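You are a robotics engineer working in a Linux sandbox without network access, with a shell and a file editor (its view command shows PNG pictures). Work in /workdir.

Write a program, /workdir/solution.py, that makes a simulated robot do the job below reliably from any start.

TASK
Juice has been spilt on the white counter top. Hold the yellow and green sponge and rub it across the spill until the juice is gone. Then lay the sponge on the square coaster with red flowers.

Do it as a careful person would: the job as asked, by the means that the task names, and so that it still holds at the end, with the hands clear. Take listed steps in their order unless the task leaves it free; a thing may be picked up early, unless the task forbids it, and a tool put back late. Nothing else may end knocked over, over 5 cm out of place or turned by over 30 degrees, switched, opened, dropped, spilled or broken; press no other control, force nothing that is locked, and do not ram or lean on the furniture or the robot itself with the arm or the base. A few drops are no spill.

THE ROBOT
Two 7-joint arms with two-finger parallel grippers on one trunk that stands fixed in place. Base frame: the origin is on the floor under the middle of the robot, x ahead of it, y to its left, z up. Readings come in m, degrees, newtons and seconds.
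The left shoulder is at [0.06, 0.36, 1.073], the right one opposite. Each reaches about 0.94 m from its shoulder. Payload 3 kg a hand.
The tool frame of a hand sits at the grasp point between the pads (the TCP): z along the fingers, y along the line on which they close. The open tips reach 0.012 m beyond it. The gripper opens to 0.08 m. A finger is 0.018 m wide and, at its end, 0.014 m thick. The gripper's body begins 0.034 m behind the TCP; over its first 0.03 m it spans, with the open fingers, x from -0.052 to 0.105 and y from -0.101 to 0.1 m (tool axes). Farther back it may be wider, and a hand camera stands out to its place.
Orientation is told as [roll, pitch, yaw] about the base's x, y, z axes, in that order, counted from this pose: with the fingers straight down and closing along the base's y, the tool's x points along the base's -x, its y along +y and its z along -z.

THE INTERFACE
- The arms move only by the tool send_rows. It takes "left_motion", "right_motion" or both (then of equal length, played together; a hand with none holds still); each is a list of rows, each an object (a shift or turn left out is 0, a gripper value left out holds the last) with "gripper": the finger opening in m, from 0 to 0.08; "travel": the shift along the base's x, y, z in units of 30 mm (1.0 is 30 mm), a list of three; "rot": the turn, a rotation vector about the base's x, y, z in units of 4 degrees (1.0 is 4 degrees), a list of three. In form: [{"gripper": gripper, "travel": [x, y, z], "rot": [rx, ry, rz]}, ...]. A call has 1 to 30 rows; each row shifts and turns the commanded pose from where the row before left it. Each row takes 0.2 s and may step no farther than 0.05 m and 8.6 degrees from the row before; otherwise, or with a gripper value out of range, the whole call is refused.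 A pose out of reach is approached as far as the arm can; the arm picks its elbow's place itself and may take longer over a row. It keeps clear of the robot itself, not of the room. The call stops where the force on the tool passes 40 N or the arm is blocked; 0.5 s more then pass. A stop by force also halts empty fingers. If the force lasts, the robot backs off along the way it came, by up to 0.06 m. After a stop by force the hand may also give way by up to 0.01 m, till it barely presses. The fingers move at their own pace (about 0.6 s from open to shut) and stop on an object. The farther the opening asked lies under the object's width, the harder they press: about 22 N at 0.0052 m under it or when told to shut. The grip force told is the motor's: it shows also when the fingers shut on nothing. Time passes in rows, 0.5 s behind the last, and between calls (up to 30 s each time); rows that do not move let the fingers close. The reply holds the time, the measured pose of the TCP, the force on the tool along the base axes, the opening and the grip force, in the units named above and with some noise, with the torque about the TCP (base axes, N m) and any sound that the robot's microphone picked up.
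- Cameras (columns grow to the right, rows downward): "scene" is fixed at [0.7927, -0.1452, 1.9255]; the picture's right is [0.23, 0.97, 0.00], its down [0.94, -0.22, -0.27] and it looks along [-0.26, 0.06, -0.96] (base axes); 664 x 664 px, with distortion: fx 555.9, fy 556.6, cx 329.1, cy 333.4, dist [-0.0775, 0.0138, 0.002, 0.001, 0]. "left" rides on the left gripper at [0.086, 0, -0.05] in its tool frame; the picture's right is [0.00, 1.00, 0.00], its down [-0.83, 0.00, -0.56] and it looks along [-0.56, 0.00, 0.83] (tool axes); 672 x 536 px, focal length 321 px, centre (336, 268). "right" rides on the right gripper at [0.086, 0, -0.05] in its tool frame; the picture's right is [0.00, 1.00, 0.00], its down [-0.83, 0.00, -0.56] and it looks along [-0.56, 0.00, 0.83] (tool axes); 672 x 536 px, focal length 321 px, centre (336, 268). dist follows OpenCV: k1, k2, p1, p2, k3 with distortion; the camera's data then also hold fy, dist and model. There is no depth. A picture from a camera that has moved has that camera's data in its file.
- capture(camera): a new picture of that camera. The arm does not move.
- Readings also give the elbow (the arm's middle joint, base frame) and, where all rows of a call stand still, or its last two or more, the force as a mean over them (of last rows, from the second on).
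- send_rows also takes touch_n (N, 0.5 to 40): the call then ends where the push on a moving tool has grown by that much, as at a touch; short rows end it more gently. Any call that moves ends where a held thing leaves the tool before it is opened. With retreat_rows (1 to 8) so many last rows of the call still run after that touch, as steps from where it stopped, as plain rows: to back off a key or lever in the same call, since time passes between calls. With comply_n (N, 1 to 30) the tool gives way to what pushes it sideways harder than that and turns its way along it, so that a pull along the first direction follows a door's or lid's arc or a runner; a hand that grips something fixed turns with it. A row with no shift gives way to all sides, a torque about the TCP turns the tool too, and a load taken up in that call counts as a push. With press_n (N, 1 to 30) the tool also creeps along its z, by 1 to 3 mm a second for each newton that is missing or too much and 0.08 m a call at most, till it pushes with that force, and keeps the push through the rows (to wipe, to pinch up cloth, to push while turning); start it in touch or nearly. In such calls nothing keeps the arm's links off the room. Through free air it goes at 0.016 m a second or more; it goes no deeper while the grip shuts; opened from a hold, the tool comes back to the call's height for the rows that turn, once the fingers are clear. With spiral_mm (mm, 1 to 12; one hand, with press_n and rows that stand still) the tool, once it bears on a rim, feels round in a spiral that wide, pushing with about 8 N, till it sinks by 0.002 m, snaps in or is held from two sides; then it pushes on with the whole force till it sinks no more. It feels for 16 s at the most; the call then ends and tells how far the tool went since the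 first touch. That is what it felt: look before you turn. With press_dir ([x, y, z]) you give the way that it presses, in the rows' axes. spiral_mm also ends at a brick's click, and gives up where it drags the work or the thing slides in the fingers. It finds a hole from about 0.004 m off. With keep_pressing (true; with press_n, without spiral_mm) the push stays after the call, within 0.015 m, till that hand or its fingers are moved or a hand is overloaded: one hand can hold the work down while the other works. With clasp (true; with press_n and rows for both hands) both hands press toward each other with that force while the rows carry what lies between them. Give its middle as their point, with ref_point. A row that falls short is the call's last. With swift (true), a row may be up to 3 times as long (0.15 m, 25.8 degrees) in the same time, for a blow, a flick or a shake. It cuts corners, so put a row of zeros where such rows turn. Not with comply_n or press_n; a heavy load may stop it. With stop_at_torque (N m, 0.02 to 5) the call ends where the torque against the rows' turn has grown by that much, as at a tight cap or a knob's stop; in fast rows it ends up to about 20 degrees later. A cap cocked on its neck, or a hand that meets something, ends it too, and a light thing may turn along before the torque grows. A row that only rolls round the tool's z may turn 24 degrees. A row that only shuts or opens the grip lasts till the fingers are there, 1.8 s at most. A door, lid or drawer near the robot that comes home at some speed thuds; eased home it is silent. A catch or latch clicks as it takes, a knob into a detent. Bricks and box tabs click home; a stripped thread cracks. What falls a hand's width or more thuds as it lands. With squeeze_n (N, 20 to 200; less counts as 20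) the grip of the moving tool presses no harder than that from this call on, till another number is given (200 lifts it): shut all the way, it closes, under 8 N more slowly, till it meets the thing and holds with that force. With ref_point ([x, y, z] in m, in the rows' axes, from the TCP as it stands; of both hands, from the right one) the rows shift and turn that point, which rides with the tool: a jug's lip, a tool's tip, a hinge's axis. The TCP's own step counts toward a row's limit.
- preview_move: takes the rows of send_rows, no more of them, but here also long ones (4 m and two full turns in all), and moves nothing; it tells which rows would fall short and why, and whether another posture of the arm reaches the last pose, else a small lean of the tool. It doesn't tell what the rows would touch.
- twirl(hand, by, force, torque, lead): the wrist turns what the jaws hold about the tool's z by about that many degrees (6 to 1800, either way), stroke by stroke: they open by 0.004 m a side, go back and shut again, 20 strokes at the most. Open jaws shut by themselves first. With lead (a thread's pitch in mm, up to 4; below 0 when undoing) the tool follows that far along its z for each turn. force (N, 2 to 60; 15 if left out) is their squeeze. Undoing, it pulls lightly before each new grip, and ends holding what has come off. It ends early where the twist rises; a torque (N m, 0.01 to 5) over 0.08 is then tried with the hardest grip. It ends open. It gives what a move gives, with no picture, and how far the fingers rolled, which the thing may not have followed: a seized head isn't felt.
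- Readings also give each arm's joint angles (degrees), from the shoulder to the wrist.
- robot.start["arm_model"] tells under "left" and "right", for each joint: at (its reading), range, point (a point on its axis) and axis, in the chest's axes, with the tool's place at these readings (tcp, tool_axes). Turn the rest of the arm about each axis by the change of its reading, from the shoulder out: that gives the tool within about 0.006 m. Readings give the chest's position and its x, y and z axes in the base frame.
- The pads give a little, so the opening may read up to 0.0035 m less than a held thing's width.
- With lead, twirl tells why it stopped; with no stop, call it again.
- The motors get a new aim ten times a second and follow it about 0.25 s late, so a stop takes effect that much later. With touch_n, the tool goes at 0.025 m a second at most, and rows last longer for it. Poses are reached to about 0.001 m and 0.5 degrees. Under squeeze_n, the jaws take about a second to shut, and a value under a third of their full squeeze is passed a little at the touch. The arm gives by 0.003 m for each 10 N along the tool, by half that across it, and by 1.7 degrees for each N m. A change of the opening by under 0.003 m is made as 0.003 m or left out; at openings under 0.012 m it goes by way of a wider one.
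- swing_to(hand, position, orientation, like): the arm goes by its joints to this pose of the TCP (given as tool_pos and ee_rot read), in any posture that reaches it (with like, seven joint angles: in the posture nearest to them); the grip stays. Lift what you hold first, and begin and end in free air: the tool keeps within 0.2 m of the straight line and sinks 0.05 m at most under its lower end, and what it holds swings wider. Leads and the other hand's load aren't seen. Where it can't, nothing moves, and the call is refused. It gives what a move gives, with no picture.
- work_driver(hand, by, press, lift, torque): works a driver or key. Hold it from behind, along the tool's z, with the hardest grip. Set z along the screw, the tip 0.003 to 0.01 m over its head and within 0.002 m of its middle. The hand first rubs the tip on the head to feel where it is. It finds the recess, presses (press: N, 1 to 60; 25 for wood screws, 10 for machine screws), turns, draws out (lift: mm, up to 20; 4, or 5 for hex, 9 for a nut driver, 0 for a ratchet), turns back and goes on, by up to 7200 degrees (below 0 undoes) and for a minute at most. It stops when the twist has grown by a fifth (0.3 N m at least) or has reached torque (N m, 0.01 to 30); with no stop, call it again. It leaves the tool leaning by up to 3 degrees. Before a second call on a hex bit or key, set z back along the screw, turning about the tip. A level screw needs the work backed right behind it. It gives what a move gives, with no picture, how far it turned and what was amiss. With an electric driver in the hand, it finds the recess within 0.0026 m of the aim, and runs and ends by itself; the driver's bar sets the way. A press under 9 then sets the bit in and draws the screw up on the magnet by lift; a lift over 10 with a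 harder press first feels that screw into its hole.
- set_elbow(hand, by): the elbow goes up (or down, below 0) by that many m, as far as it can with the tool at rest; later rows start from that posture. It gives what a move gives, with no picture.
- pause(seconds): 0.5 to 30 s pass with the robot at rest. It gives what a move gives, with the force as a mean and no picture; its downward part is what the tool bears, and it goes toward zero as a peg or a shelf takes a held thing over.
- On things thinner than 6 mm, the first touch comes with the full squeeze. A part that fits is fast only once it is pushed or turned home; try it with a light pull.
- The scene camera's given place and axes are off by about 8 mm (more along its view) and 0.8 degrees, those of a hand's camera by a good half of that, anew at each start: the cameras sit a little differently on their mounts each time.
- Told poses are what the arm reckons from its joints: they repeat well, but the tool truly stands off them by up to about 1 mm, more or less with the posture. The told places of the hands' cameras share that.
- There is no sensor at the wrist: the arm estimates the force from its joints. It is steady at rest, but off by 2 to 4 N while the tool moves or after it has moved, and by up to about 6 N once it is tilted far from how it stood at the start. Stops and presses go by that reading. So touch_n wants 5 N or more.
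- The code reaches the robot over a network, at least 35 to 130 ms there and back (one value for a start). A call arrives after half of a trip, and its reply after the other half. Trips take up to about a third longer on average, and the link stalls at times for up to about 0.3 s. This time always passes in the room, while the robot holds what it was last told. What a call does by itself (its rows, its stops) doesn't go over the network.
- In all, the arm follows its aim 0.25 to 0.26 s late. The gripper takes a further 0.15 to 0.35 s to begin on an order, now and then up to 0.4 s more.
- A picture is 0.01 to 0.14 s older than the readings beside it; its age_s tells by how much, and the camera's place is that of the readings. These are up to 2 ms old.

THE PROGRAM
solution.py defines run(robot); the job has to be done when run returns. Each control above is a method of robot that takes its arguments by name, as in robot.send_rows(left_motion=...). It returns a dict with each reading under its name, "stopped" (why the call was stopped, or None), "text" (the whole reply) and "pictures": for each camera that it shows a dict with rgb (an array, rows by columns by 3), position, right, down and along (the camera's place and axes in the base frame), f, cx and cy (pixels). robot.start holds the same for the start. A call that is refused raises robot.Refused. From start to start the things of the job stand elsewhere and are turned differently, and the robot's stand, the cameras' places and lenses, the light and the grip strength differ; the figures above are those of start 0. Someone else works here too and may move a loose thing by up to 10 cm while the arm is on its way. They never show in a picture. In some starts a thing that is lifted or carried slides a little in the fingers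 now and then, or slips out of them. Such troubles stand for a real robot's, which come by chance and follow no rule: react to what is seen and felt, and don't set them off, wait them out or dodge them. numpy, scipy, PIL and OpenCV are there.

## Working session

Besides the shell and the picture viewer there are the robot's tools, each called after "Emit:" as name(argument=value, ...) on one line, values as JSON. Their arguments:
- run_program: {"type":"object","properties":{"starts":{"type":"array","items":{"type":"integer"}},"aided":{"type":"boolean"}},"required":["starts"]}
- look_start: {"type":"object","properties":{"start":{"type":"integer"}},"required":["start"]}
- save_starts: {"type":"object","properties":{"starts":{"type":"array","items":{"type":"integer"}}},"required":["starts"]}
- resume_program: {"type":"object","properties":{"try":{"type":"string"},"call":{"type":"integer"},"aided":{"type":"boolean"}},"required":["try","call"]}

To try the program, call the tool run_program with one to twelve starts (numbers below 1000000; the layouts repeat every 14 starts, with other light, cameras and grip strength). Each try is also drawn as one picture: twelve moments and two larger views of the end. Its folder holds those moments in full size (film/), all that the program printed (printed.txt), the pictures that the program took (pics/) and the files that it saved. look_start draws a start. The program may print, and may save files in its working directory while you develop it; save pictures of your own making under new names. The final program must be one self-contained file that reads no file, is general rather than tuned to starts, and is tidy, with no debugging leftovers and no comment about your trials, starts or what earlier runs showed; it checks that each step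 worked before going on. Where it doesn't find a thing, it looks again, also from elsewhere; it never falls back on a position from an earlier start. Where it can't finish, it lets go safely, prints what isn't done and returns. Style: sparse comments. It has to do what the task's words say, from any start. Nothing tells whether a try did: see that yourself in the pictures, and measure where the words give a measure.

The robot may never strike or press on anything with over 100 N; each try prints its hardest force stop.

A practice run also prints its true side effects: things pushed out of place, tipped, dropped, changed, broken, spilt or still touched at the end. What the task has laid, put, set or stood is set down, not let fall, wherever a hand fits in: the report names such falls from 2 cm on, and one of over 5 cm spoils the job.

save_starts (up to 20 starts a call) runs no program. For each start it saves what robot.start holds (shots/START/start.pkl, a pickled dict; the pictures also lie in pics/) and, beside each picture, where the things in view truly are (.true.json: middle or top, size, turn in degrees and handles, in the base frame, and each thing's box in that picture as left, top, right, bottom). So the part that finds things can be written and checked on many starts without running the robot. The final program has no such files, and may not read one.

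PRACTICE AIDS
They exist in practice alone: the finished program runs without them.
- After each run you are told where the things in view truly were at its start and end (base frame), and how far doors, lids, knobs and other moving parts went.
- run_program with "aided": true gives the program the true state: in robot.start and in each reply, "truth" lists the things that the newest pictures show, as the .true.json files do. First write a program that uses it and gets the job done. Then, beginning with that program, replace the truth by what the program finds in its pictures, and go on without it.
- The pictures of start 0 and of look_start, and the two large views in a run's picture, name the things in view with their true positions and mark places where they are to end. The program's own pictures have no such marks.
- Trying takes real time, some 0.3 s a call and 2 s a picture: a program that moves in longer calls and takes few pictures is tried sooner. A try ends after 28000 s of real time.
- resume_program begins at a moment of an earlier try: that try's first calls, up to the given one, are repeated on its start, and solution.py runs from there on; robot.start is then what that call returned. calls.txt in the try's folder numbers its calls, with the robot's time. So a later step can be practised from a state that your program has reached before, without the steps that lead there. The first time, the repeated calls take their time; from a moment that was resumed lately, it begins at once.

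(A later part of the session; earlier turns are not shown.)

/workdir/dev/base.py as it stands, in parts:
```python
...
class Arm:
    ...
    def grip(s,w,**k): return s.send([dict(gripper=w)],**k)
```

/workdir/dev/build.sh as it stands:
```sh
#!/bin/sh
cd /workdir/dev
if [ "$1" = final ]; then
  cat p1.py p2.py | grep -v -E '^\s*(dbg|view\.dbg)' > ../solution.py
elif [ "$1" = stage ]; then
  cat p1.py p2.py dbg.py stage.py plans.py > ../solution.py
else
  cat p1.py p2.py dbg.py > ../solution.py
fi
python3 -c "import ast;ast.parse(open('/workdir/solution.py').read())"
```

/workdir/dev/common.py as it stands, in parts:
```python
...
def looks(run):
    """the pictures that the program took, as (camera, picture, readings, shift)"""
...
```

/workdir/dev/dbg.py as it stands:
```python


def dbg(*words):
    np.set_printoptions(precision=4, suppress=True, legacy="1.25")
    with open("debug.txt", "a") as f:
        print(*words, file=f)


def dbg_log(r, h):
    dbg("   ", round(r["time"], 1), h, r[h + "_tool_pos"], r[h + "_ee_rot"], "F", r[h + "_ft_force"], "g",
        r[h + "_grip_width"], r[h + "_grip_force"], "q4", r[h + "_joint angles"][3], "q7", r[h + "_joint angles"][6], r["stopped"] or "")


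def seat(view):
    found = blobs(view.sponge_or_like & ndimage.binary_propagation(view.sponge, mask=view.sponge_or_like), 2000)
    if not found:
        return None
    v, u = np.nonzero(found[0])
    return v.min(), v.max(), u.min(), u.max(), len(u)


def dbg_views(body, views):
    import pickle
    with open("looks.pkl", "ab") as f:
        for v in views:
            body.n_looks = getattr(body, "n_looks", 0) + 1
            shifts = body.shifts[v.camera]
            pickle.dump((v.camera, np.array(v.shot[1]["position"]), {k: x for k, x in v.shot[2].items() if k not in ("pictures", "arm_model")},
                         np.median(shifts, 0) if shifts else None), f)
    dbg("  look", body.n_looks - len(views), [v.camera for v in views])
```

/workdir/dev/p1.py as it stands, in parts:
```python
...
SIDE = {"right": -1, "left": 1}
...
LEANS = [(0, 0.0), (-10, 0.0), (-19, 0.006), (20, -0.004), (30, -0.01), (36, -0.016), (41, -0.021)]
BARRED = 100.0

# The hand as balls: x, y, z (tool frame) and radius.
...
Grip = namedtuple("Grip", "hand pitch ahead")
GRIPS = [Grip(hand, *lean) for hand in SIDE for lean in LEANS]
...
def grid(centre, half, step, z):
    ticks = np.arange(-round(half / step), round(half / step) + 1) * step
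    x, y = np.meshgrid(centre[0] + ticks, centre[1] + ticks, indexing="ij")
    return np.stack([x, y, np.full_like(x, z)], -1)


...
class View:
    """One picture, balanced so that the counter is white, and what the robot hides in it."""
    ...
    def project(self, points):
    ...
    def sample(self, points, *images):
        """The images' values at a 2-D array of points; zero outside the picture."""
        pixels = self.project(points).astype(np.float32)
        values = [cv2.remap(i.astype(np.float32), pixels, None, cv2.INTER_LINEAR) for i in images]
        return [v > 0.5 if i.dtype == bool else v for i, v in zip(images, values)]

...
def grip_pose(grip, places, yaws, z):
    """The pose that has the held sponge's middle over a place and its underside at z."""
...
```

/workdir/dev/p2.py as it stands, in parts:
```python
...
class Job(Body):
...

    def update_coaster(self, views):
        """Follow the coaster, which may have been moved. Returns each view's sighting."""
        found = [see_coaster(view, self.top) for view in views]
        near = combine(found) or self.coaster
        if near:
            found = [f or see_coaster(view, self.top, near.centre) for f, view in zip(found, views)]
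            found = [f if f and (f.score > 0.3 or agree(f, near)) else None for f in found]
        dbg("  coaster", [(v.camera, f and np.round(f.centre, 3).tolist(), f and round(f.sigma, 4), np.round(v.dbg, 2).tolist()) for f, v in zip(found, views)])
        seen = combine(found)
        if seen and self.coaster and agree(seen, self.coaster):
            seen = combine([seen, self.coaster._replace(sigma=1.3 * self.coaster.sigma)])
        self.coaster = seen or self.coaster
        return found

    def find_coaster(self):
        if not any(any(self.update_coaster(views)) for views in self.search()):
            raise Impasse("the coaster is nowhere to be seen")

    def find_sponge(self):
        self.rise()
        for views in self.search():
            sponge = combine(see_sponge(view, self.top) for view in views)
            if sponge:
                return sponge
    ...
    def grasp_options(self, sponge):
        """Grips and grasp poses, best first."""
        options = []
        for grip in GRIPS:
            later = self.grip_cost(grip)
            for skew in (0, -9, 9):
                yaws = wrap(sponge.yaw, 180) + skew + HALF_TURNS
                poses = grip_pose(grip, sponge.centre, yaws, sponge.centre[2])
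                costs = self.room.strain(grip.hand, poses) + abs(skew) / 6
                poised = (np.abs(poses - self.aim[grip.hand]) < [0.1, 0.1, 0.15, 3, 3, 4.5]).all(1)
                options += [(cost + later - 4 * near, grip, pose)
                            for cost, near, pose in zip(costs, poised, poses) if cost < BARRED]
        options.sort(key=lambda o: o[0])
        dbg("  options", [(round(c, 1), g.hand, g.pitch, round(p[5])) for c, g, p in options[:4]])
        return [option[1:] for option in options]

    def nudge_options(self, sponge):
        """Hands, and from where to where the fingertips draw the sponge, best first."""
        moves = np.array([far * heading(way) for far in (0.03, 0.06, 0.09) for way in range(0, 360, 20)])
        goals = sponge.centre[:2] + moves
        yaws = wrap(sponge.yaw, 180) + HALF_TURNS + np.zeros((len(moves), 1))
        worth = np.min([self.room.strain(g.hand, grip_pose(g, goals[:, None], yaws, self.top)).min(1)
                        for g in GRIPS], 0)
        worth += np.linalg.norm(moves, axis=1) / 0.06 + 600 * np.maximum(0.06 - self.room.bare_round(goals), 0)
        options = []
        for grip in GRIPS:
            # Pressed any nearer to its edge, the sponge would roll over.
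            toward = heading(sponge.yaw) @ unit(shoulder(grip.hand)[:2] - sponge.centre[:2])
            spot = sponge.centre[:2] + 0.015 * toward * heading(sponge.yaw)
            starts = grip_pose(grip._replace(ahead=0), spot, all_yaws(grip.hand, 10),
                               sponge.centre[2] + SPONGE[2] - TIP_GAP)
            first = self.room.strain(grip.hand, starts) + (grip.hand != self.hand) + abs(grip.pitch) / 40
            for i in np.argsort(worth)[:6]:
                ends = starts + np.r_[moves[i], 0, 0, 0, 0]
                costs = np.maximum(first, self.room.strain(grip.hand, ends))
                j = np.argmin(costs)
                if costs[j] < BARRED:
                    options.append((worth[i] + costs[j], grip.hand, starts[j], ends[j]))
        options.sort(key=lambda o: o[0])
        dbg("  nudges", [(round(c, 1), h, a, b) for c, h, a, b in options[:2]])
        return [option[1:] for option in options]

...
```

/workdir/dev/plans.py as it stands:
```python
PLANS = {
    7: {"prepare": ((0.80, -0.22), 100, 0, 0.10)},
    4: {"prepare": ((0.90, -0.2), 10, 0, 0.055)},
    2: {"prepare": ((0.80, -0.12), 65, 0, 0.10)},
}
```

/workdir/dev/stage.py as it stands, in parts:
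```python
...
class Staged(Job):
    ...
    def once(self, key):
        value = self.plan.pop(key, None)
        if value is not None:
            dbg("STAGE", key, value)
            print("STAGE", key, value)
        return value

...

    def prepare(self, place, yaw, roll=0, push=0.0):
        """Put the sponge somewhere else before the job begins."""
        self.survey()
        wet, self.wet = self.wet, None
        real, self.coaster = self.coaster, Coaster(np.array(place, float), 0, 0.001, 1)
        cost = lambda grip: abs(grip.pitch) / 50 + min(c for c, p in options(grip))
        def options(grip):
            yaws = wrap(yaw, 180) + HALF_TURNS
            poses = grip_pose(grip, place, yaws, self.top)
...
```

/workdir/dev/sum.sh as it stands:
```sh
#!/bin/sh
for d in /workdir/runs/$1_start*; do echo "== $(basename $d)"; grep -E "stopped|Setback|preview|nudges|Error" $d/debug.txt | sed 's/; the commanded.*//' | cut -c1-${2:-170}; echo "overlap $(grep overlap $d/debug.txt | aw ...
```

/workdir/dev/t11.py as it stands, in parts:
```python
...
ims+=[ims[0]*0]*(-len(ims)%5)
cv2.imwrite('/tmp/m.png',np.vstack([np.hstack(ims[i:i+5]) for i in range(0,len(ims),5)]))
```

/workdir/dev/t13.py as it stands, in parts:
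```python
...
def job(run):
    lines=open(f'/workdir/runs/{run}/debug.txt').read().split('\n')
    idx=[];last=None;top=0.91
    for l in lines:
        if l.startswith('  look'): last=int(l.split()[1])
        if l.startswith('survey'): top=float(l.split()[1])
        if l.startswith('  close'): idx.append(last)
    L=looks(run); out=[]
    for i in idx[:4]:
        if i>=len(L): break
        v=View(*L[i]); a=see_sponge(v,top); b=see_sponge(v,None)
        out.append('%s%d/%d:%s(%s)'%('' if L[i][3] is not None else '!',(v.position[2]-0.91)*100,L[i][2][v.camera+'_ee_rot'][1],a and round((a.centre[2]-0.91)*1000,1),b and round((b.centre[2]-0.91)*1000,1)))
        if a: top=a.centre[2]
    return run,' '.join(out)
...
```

```bash
cd /workdir/dev; python3 - <<'EOF'
s=open('p2.py').read()
s=s.replace('''        for grip in GRIPS:
            # Pressed any''','''        for grip in (Grip(hand, pitch, 0) for hand in SIDE for pitch in NUDGE_LEANS):
            # Pressed any''').replace("grip_pose(grip._replace(ahead=0), spot,","grip_pose(grip, spot,")
open('p2.py','w').write(s)
s=open('p1.py').read()
s=s.replace('''BARRED = 100.0
''','''NUDGE_LEANS = (0, -19, 30, 41, 52)
BARRED = 100.0
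''')
open('p1.py','w').write(s)
EOF
sh build.sh; sed -n 40,58p ../runs/014_start18/calls.txt | cut -c1-120; grep -n -B5 STAGED ../runs/014_start18/debug.txt | cut -c1-100
```

```text
40 55.5 s capture
41 55.6 s capture
42 58.3 s send_rows
43 58.4 s capture
44 58.7 s capture
45 58.9 s capture
46 59.8 s capture
47 60.0 s capture
48 60.2 s capture
49 63.2 s send_rows
50 63.3 s capture
51 63.5 s capture
52 63.7 s capture
53 64.7 s capture
54 64.9 s capture
55 65.2 s capture
56 67.9 s send_rows
40-    45.5 right [0.8262, -0.2139, 0.928] [0.5, 41.3, -168.9] F [0.2, -0.9, 0.5] g 0.0 27.8 q4 97.2
41-    47.1 right [0.7857, -0.2209, 1.0218] [0.4, 41.0, -169.0] F [-0.3, -1.1, 1.2] g 0.0 27.7 q4 10
42-    49.3 right [0.7856, -0.2211, 1.0225] [0.4, 41.1, -168.9] F [-1.2, -0.8, 1.5] g 0.0799 0.1 q4 
43-    54.8 right [0.3405, -0.4493, 1.3297] [0.3, -11.9, 48.1] F [0.1, -0.5, 0.7] g 0.0799 0.0 q4 11
44-  look 11 ['scene']
45:STAGED {'name': 'sponge', 'centre': [0.971, -0.187, 0.926], 'corners': [[1.01, -0.149, 0.939], [0
```

Emit:
resume_program(try="014_start18", call=41, aided=true)

```text
start 18: the program ran to its end; ended at 133 s after 60 calls; force stops 0; side effects: none; picture: runs/015_start18/film.png
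truly, at the start (base frame, m): sponge middle [0.942, -0.206, 0.926]; floral coaster middle [0.537, 0.059, 0.912], turned -130.0 degrees; tape end middle [0.66, 0.348, 1.016], its own corners [[0.697, 0.335, 1.032], [0.636, 0.38, 1.003], [0.621, 0.36, 1.003], [0.683, 0.315, 1.032]], 100% lying open; tape hub middle [0.709, 0.311, 0.989], turned 54.0 degrees; tape roll middle [0.709, 0.311, 0.988], turned 54.0 degrees; tape dispenser middle [0.704, 0.315, 0.961], turned -36.0 degrees; gumball middle [0.738, 0.41, 1.022], turned -45.0 degrees; gumball middle [0.728, 0.422, 1.021], turned -45.0 degrees; gumball middle [0.751, 0.404, 1.021], turned -45.0 degrees; gumball middle [0.767, 0.399, 1.028], turned -45.0 degrees; gumball machine lid middle [0.759, 0.439, 1.107], turned -123.0 degrees; gumball middle [0.743, 0.42, 1.011], turned -45.0 degrees; gumball middle [0.766, 0.414, 1.031], turned -45.0 degrees; gumball middle [0.734, 0.432, 1.011], turned -45.0 degrees; gumball middle [0.727, 0.442, 1.02], turned -45.0 degrees; gumball middle [0.77, 0.409, 1.017], turned -45.0 degrees
truly, at the end (base frame, m): sponge middle [0.544, 0.059, 0.931]; floral coaster middle [0.537, 0.059, 0.912], turned -130.0 degrees
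truly, parts that move: top left unit drawer slides from 0 (shut) to 475 (open) mm: 0 at the start, 0 to 0 on the way, 0 at the end; tear bar turns from 0 (shut) to 35 (open) degrees: -0.5 at the start, -0.5 to -0.5 on the way, -0.5 at the end; second left unit drawer slides from 0 (shut) to 475 (open) mm: 0 at the start, 0 to 0 on the way, 0 at the end; left cupboard door turns from 0 (shut) to 108 (open) degrees: 0 at the start, 0 to 0 on the way, 0 at the end
Done.
```

```bash
cd /workdir; grep -E "options|nudges|close|preview|overlap|laid|residue" runs/015_start18/debug.txt | sed 's/array//g; s/  */ /g' | cut -c1-170 | head -24
```

```text
 options []
 nudges [(5.5, 'right', ([ 0.9703, -0.1932, 0.9517, 0. , 52. , 190. ]), ([ 0.9139, -0.2137, 0.9517, 0. , 52. , 190. ])), (5.5, 'right', ([ 0.9703, -0.1932, 0.9517, 0. , 5
 close Sponge(centre=([ 0.9697, -0.1872, 0.913 ]), yaw=10.89314961067274, sigma=0.0029958517368129396)
 options [(4.2, 'right', 41, 191), (5.9, 'right', 41, 182), (6.8, 'right', 41, 200)]
 close Sponge(centre=([ 0.9705, -0.1869, 0.9115]), yaw=10.736671687165206, sigma=0.0024349273737785822)
 options [(0.3, 'right', 41, 191), (6.1, 'right', 41, 182), (6.8, 'right', 41, 200)]
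 overlap 0.95
 overlap 0.88
 overlap 0.89
 overlap 0.88
 overlap 0.87
 residue [('scene', 0, 1.0), ('right', 0, 0.86), ('left', 0, 1.0)]
 overlap 0.87
laid Sponge(centre=([0.544 , 0.0601, 0.9166]), yaw=40.1228522778753, sigma=0.003656916115428725) Coaster(centre=([0.5379, 0.06 ]), yaw=50, sigma=0.008600479952353565, sco
 residue [('right', 0, 1.0), ('scene', 0, 0.0)]
```

View /workdir/runs/015_start18/film.png

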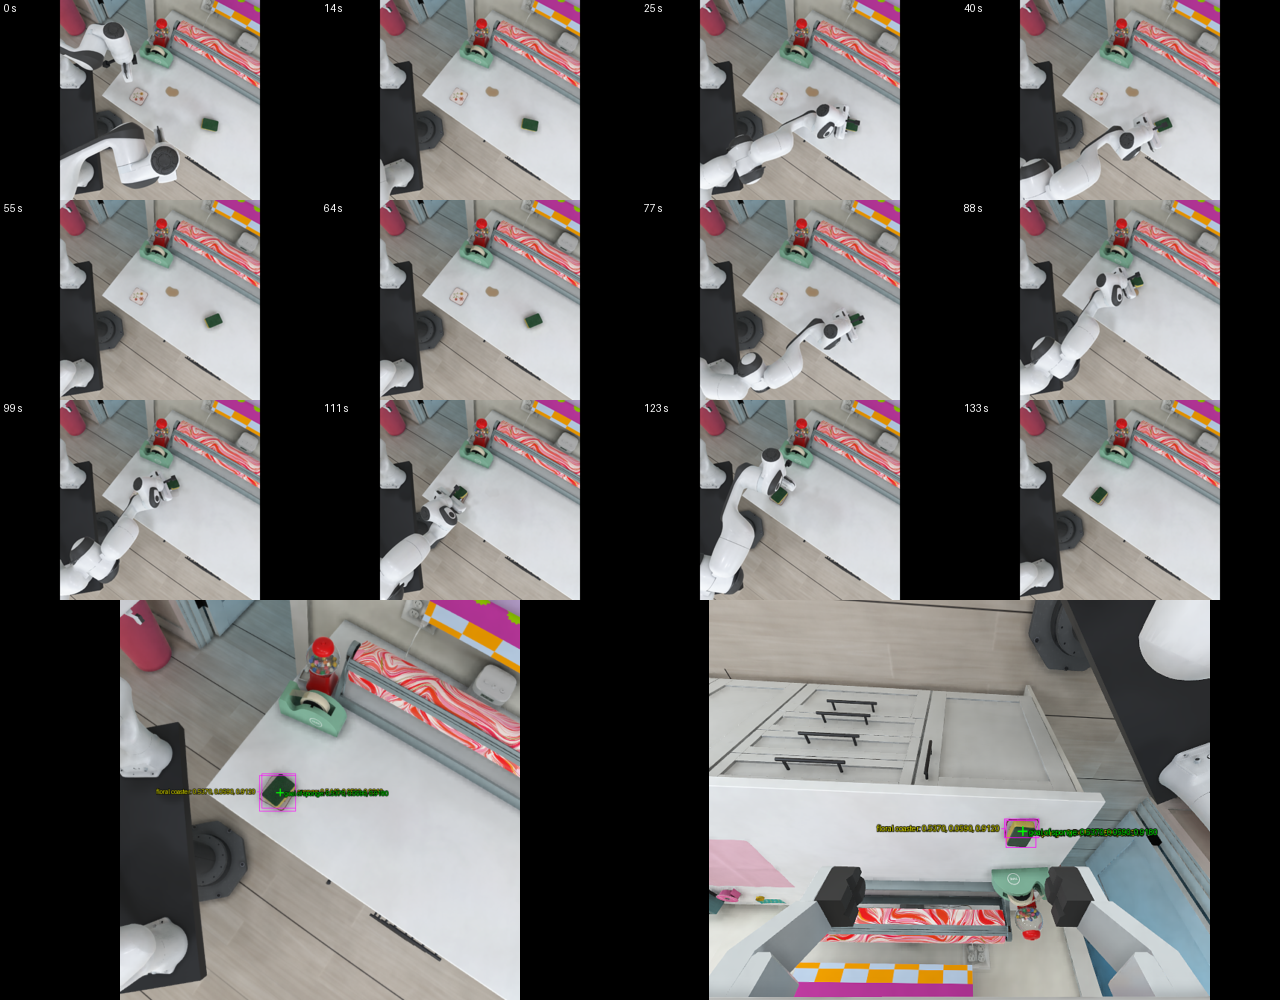

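```bash
cd /workdir/dev; cat > t14.py <<'EOF'
import sys,glob,re
from common import *
from p1 import *
ims=[]
for run in sys.argv[1:]:
    run=run.rstrip('/').split('/')[-1]
    txt=open(f'/workdir/runs/{run}/debug.txt').read()
    m=re.findall(r'(?:survey|  spill|top) \S+ \[\s*(\S+)\s+(\S+?)\s*\]',txt)[-1]; c=np.array(m,float)
    L=looks(run)
    for l in ([L[0]] if not ims else [])+[[l for l in L if l[0]!='scene'][-1]]:
        v=View(*l); pts=grid(c,0.085,0.00085,0.911)[::-1,::-1]
        w,=v.sample(pts,v.red-v.blue); w=cv2.GaussianBlur(w,(0,0),1.5); w-=np.median(w)
        im=cv2.applyColorMap(np.clip(128+w/0.1*127,0,255).astype(np.uint8),cv2.COLORMAP_JET)
        cv2.putText(im,f"{run[4:]} {w[50:150,50:150].max():.3f}",(2,14),0,0.45,(0,0,0),1); ims.append(im)
ims+=[ims[0]*0]*(-len(ims)%6)
cv2.imwrite('/tmp/m.png',np.vstack([np.hstack(ims[i:i+6]) for i in range(0,len(ims),6)]))
EOF
python3 t14.py ../runs/010_* ../runs/011_* ../runs/009_start11[128]
```

```text
(no output)
```

View /tmp/m.png

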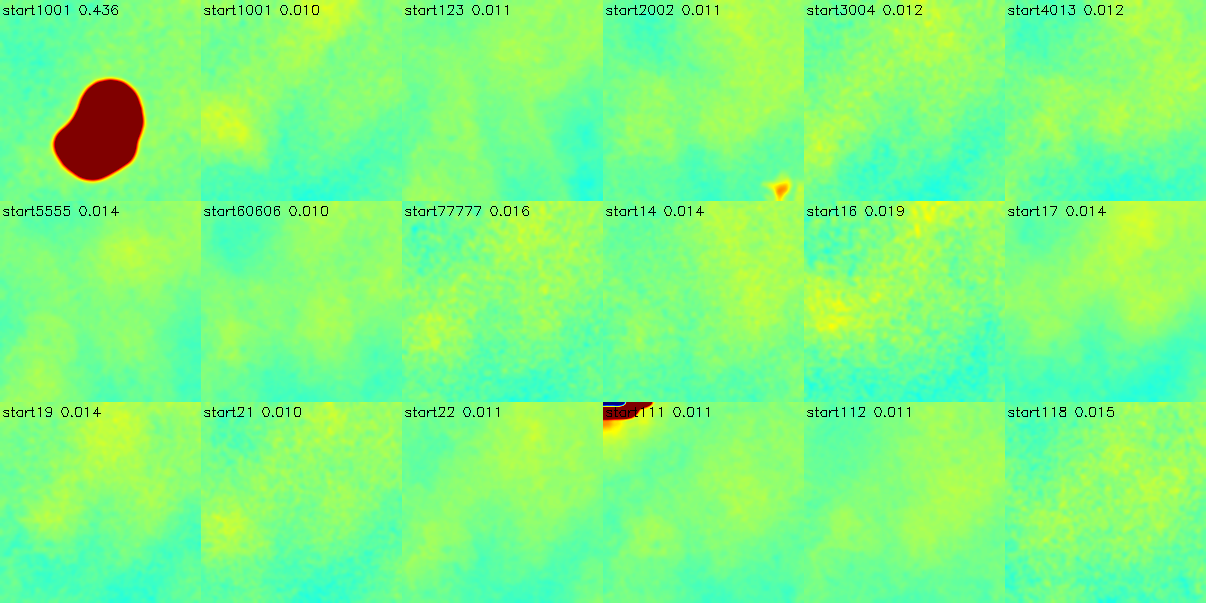

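```bash
cd /workdir/dev; python3 - <<'EOF'
from common import *
from p1 import *
L=looks('010_start2002')
l=[l for l in L if l[0]!='scene'][-1]; v=View(*l)
import re
txt=open('/workdir/runs/010_start2002/debug.txt').read()
c=np.array(re.findall(r'(?:survey|top) \S+ \[\s*(\S+)\s+(\S+?)\s*\]',txt)[-1],float)
p=np.r_[c+[-0.075,-0.066],0.911]; print(c,p)
ims=[]
for l in (l,L[-1],L[0],L[1]):
    v=View(*l); im=l[1]['rgb'][...,::-1].copy(); u=v.project(p).astype(int)
    cv2.circle(im,tuple(u),18,(255,0,0),1)
    im=cv2.copyMakeBorder(im,80,80,80,80,0)[u[1]:u[1]+160,u[0]:u[0]+160]
    ims.append(cv2.resize(im,(320,320)))
cv2.imwrite('/tmp/m.png',np.hstack(ims))
EOF
```

```text
[0.7216 0.0889] [0.6466 0.0229 0.911 ]
```

View /tmp/m.png

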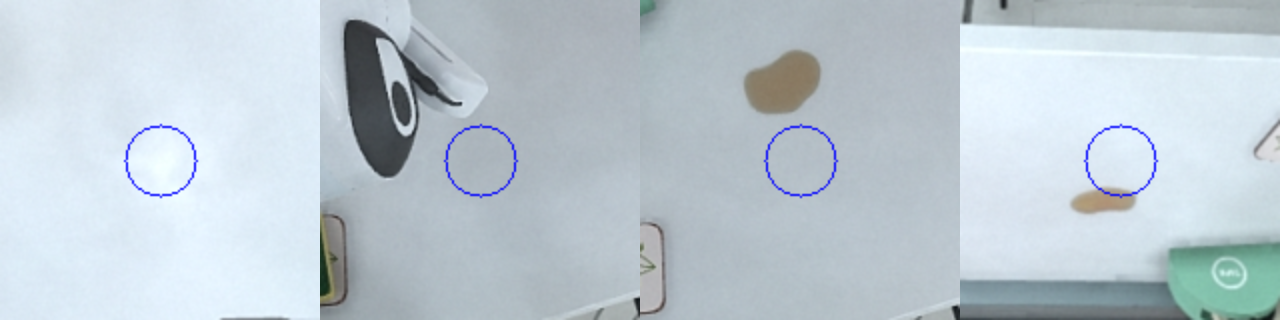

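```bash
cd /workdir/dev; python3 - <<'EOF'
s=open('stage.py').read()
s=s.replace('''    def prepare(self,''','''    def update_coaster(self, views):
        if "blind_coaster" in self.plan:
            import inspect
            if "find_coaster" in [f.function for f in inspect.stack()]:
                self.plan["blind_coaster"] -= 1
            if self.plan["blind_coaster"] >= 0:
                return [None] * len(views)
            self.once("blind_coaster")
        return super().update_coaster(views)

    def locate_spill(self):
        if "blind_spill" in self.plan:
            self.plan["blind_spill"] -= 1
            if self.plan["blind_spill"] >= 0:
                return False
            self.once("blind_spill")
            self.survey_views = self.survey_views[3:]
        found = super().locate_spill()
        if self.grip and (d := self.once("miss")) is not None:
            self.wet = self.wet + d
        return found

    def prepare(self,''')
open('stage.py','w').write(s)
EOF
cat > plans.py <<'EOF'
PLANS = {
    3: {"blind_coaster": 3},
    9: {"blind_spill": 6},
    1: {"miss": np.array([0.0, -0.07])},
    12: {"coaster_late": np.array([0.03, -0.09]), "miss": np.array([-0.05, -0.03])},
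    13: {"slip lay travel": 1, "coaster_early": np.array([-0.06, -0.06])},
}
EOF
sh build.sh stage
```

```text
(no output)
```

Emit:
run_program(starts=[31,23,15,26,27], aided=true)

```text
start 31: the program ran to its end; ended at 125 s after 106 calls; force stops 0; side effects: none; picture: runs/016_start31/film.png
truly, at the start (base frame, m): sponge middle [0.592, -0.119, 0.926]; floral coaster middle [0.378, 0.1, 0.912], turned -41.0 degrees; tape end middle [0.589, 0.348, 1.016], its own corners [[0.627, 0.335, 1.032], [0.566, 0.38, 1.003], [0.551, 0.36, 1.003], [0.612, 0.315, 1.032]], 100% lying open; tape hub middle [0.639, 0.311, 0.989], turned 54.0 degrees; tape roll middle [0.639, 0.311, 0.988], turned 54.0 degrees; tape dispenser middle [0.633, 0.315, 0.961], turned -36.0 degrees; gumball middle [0.667, 0.41, 1.022], turned -45.0 degrees; gumball middle [0.657, 0.422, 1.021], turned -45.0 degrees; gumball middle [0.672, 0.42, 1.011], turned -45.0 degrees; gumball machine lid middle [0.688, 0.439, 1.107], turned -123.0 degrees; gumball middle [0.663, 0.432, 1.011], turned -45.0 degrees; gumball middle [0.656, 0.442, 1.02], turned -45.0 degrees; gumball middle [0.668, 0.443, 1.029], turned -45.0 degrees; gumball middle [0.652, 0.455, 1.026], turned -45.0 degrees; gumball middle [0.675, 0.44, 1.016], turned -45.0 degrees; gumball middle [0.684, 0.429, 1.012], turned -45.0 degrees
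truly, at the end (base frame, m): sponge middle [0.379, 0.103, 0.931]; floral coaster middle [0.378, 0.1, 0.912], turned -40.0 degrees; gumball machine lid middle [0.688, 0.439, 1.107], turned -123.0 degrees; tape end middle [0.589, 0.348, 1.016], its own corners [[0.627, 0.335, 1.032], [0.566, 0.38, 1.003], [0.551, 0.36, 1.003], [0.612, 0.315, 1.032]], 100% lying open; gumball middle [0.652, 0.455, 1.026], turned -45.0 degrees; gumball middle [0.661, 0.467, 1.025], turned -45.0 degrees; gumball middle [0.656, 0.442, 1.02], turned -45.0 degrees; gumball middle [0.657, 0.422, 1.021], turned -45.0 degrees; gumball middle [0.671, 0.463, 1.035], turned -45.0 degrees; gumball middle [0.668, 0.443, 1.029], turned -45.0 degrees; gumball middle [0.674, 0.477, 1.03], turned -45.0 degrees
truly, parts that move: left cupboard door turns from 0 (shut) to 108 (open) degrees: 0 at the start, 0 to 0 on the way, 0 at the end; tear bar turns from 0 (shut) to 35 (open) degrees: -0.4 at the start, -0.4 to -0.4 on the way, -0.4 at the end
STAGE blind_coaster -1
Done. unused: {}

start 23: the program ran to its end; ended at 148 s after 90 calls; force stops 0; side effects: none; picture: runs/016_start23/film.png
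truly, at the start (base frame, m): sponge middle [0.589, 0.022, 0.926]; floral coaster middle [0.452, 0.241, 0.912], turned 34.0 degrees; tape end middle [0.624, 0.383, 1.016], its own corners [[0.662, 0.371, 1.032], [0.601, 0.416, 1.003], [0.586, 0.396, 1.003], [0.647, 0.351, 1.032]], 100% lying open; gumball machine lid middle [0.724, 0.475, 1.107], turned -123.0 degrees; tape hub middle [0.674, 0.346, 0.989], turned 54.0 degrees; tape roll middle [0.674, 0.346, 0.988], turned 54.0 degrees; gumball middle [0.693, 0.457, 1.021], turned -45.0 degrees; gumball middle [0.702, 0.446, 1.022], turned -45.0 degrees; gumball middle [0.687, 0.49, 1.026], turned -45.0 degrees; gumball middle [0.692, 0.478, 1.02], turned -45.0 degrees; gumball middle [0.703, 0.478, 1.029], turned -45.0 degrees; gumball middle [0.716, 0.439, 1.021], turned -45.0 degrees; gumball middle [0.698, 0.467, 1.011], turned -45.0 degrees; gumball middle [0.707, 0.498, 1.035], turned -45.0 degrees; gumball middle [0.696, 0.502, 1.025], turned -45.0 degrees; gumball middle [0.708, 0.455, 1.011], turned -45.0 degrees
truly, at the end (base frame, m): sponge middle [0.454, 0.234, 0.931]; floral coaster middle [0.452, 0.241, 0.912], turned 34.0 degrees; tape end middle [0.624, 0.383, 1.016], its own corners [[0.662, 0.371, 1.032], [0.601, 0.416, 1.003], [0.586, 0.396, 1.003], [0.647, 0.351, 1.032]], 100% lying open; gumball machine lid middle [0.724, 0.475, 1.107], turned -123.0 degrees
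truly, parts that move: tear bar turns from 0 (shut) to 35 (open) degrees: -0.5 at the start, -0.5 to -0.5 on the way, -0.5 at the end; left cupboard door turns from 0 (shut) to 108 (open) degrees: 0 at the start, 0 to 0 on the way, 0 at the end; gumball machine crank turns from 0 (shut) to 360 (open) degrees: -0 at the start, -0 to -0 on the way, -0 at the end
STAGE blind_spill -1
Done. unused: {}

start 15: the program ran to its end; ended at 109 s after 86 calls; force stops 0; side effects: none; picture: runs/016_start15/film.png
truly, at the start (base frame, m): sponge middle [0.89, -0.304, 0.926]; floral coaster middle [0.501, 0.086, 0.912], turned -69.0 degrees; tape hub middle [0.674, 0.276, 0.989], turned 54.0 degrees; tape roll middle [0.674, 0.276, 0.988], turned 54.0 degrees; tape end middle [0.624, 0.312, 1.016], its own corners [[0.662, 0.3, 1.032], [0.601, 0.345, 1.003], [0.586, 0.325, 1.003], [0.647, 0.28, 1.032]], 100% lying open; tape dispenser middle [0.668, 0.28, 0.961], turned -36.0 degrees; gumball middle [0.732, 0.364, 1.028], turned -45.0 degrees; gumball middle [0.716, 0.369, 1.021], turned -45.0 degrees; gumball middle [0.702, 0.375, 1.022], turned -45.0 degrees; gumball middle [0.73, 0.379, 1.031], turned -45.0 degrees; gumball middle [0.746, 0.371, 1.027], turned -45.0 degrees; gumball middle [0.734, 0.374, 1.017], turned -45.0 degrees; gumball middle [0.693, 0.386, 1.021], turned -45.0 degrees; first stirring spring middle [0.723, 0.39, 1.024], turned to -0.0 degrees (shut 0.0, open 100.0); gumball middle [0.742, 0.389, 1.03], turned -45.0 degrees; gumball middle [0.761, 0.384, 1.033], turned -45.0 degrees
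truly, at the end (base frame, m): sponge middle [0.5, 0.085, 0.931]; floral coaster middle [0.501, 0.086, 0.912], turned -69.0 degrees; gumball machine lid middle [0.724, 0.404, 1.107], turned -123.0 degrees; tape end middle [0.624, 0.312, 1.016], its own corners [[0.662, 0.3, 1.032], [0.601, 0.345, 1.003], [0.586, 0.325, 1.003], [0.647, 0.28, 1.032]], 100% lying open
truly, parts that move: first stirring spring turns from 0 (shut) to 100 (open) degrees: -0 at the start, -0 to -0 on the way, -0 at the end; top left unit drawer slides from 0 (shut) to 475 (open) mm: 0 at the start, 0 to 0 on the way, 0 at the end; tear bar turns from 0 (shut) to 35 (open) degrees: -0.4 at the start, -0.4 to -0.4 on the way, -0.4 at the end; second left unit drawer slides from 0 (shut) to 475 (open) mm: 0 at the start, 0 to 0 on the way, 0 at the end
STAGE miss [ 0.   -0.07]
Done. unused: {}

start 26: the program ran to its end; ended at 140 s after 117 calls; force stops 0; side effects: none; picture: runs/016_start26/film.png
truly, at the start (base frame, m): sponge middle [0.926, -0.339, 0.926]; floral coaster middle [0.605, 0.145, 0.912], turned 22.0 degrees; tape end middle [0.66, 0.277, 1.016], its own corners [[0.697, 0.265, 1.032], [0.636, 0.31, 1.003], [0.621, 0.29, 1.003], [0.683, 0.245, 1.032]], 100% lying open; tape hub middle [0.709, 0.24, 0.989], turned 54.0 degrees; tape roll middle [0.709, 0.24, 0.988], turned 54.0 degrees; tape dispenser middle [0.704, 0.244, 0.961], turned -36.0 degrees; gumball middle [0.738, 0.34, 1.022], turned -45.0 degrees; gumball middle [0.728, 0.351, 1.021], turned -45.0 degrees; gumball middle [0.751, 0.333, 1.021], turned -45.0 degrees; gumball middle [0.767, 0.328, 1.028], turned -45.0 degrees; gumball machine lid middle [0.759, 0.369, 1.107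], turned -123.0 degrees; gumball middle [0.743, 0.349, 1.011], turned -45.0 degrees; gumball middle [0.766, 0.344, 1.031], turned -45.0 degrees; gumball middle [0.734, 0.361, 1.011], turned -45.0 degrees; gumball middle [0.727, 0.371, 1.02], turned -45.0 degrees; gumball middle [0.757, 0.343, 1.011], turned -45.0 degrees
truly, at the end (base frame, m): sponge middle [0.605, 0.142, 0.931]; floral coaster middle [0.605, 0.145, 0.912], turned 22.0 degrees
truly, parts that move: top left unit drawer slides from 0 (shut) to 475 (open) mm: 0 at the start, 0 to 0 on the way, 0 at the end; tear bar turns from 0 (shut) to 35 (open) degrees: -0.5 at the start, -0.5 to -0.5 on the way, -0.5 at the end; second left unit drawer slides from 0 (shut) to 475 (open) mm: 0 at the start, 0 to 0 on the way, 0 at the end
STAGE miss [-0.05 -0.03]
STAGE coaster_late [ 0.03 -0.09]
Setback: the sponge lies 0.100 m off the coaster's middle
Done. unused: {}

start 27: the program ran to its end; ended at 149 s after 125 calls; force stops 0; side effects: none; picture: runs/016_start27/film.png
truly, at the start (base frame, m): sponge middle [0.88, -0.241, 0.926]; floral coaster middle [0.879, 0.08, 0.912], turned 11.0 degrees; tape end middle [0.66, 0.277, 1.016], its own corners [[0.697, 0.265, 1.032], [0.636, 0.31, 1.003], [0.621, 0.29, 1.003], [0.682, 0.245, 1.032]], 100% lying open; tape hub middle [0.709, 0.241, 0.989], turned 54.0 degrees; tape roll middle [0.709, 0.241, 0.988], turned 54.0 degrees; tape dispenser middle [0.704, 0.245, 0.961], turned -36.0 degrees; gumball middle [0.728, 0.351, 1.021], turned -45.0 degrees; gumball middle [0.738, 0.34, 1.022], turned -45.0 degrees; gumball machine lid middle [0.759, 0.369, 1.107], turned -123.0 degrees; gumball middle [0.751, 0.334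, 1.021], turned -45.0 degrees; gumball middle [0.734, 0.361, 1.011], turned -45.0 degrees; gumball middle [0.743, 0.35, 1.011], turned -45.0 degrees; gumball middle [0.767, 0.329, 1.028], turned -45.0 degrees; gumball middle [0.766, 0.344, 1.031], turned -45.0 degrees; gumball middle [0.757, 0.344, 1.011], turned -45.0 degrees; gumball middle [0.745, 0.369, 1.016], turned -45.0 degrees
truly, at the end (base frame, m): sponge middle [0.876, 0.079, 0.931]; floral coaster middle [0.879, 0.08, 0.912], turned 11.0 degrees
truly, parts that move: top left unit drawer slides from 0 (shut) to 475 (open) mm: 0 at the start, 0 to 0 on the way, 0 at the end; tear bar turns from 0 (shut) to 35 (open) degrees: -0.4 at the start, -0.4 to -0.4 on the way, -0.4 at the end
STAGE coaster_early [-0.06 -0.06]
STAGE slip lay travel 1
Setback: stopped in row 3 (right hand): the held thing left the tool
Done. unused: {}
```

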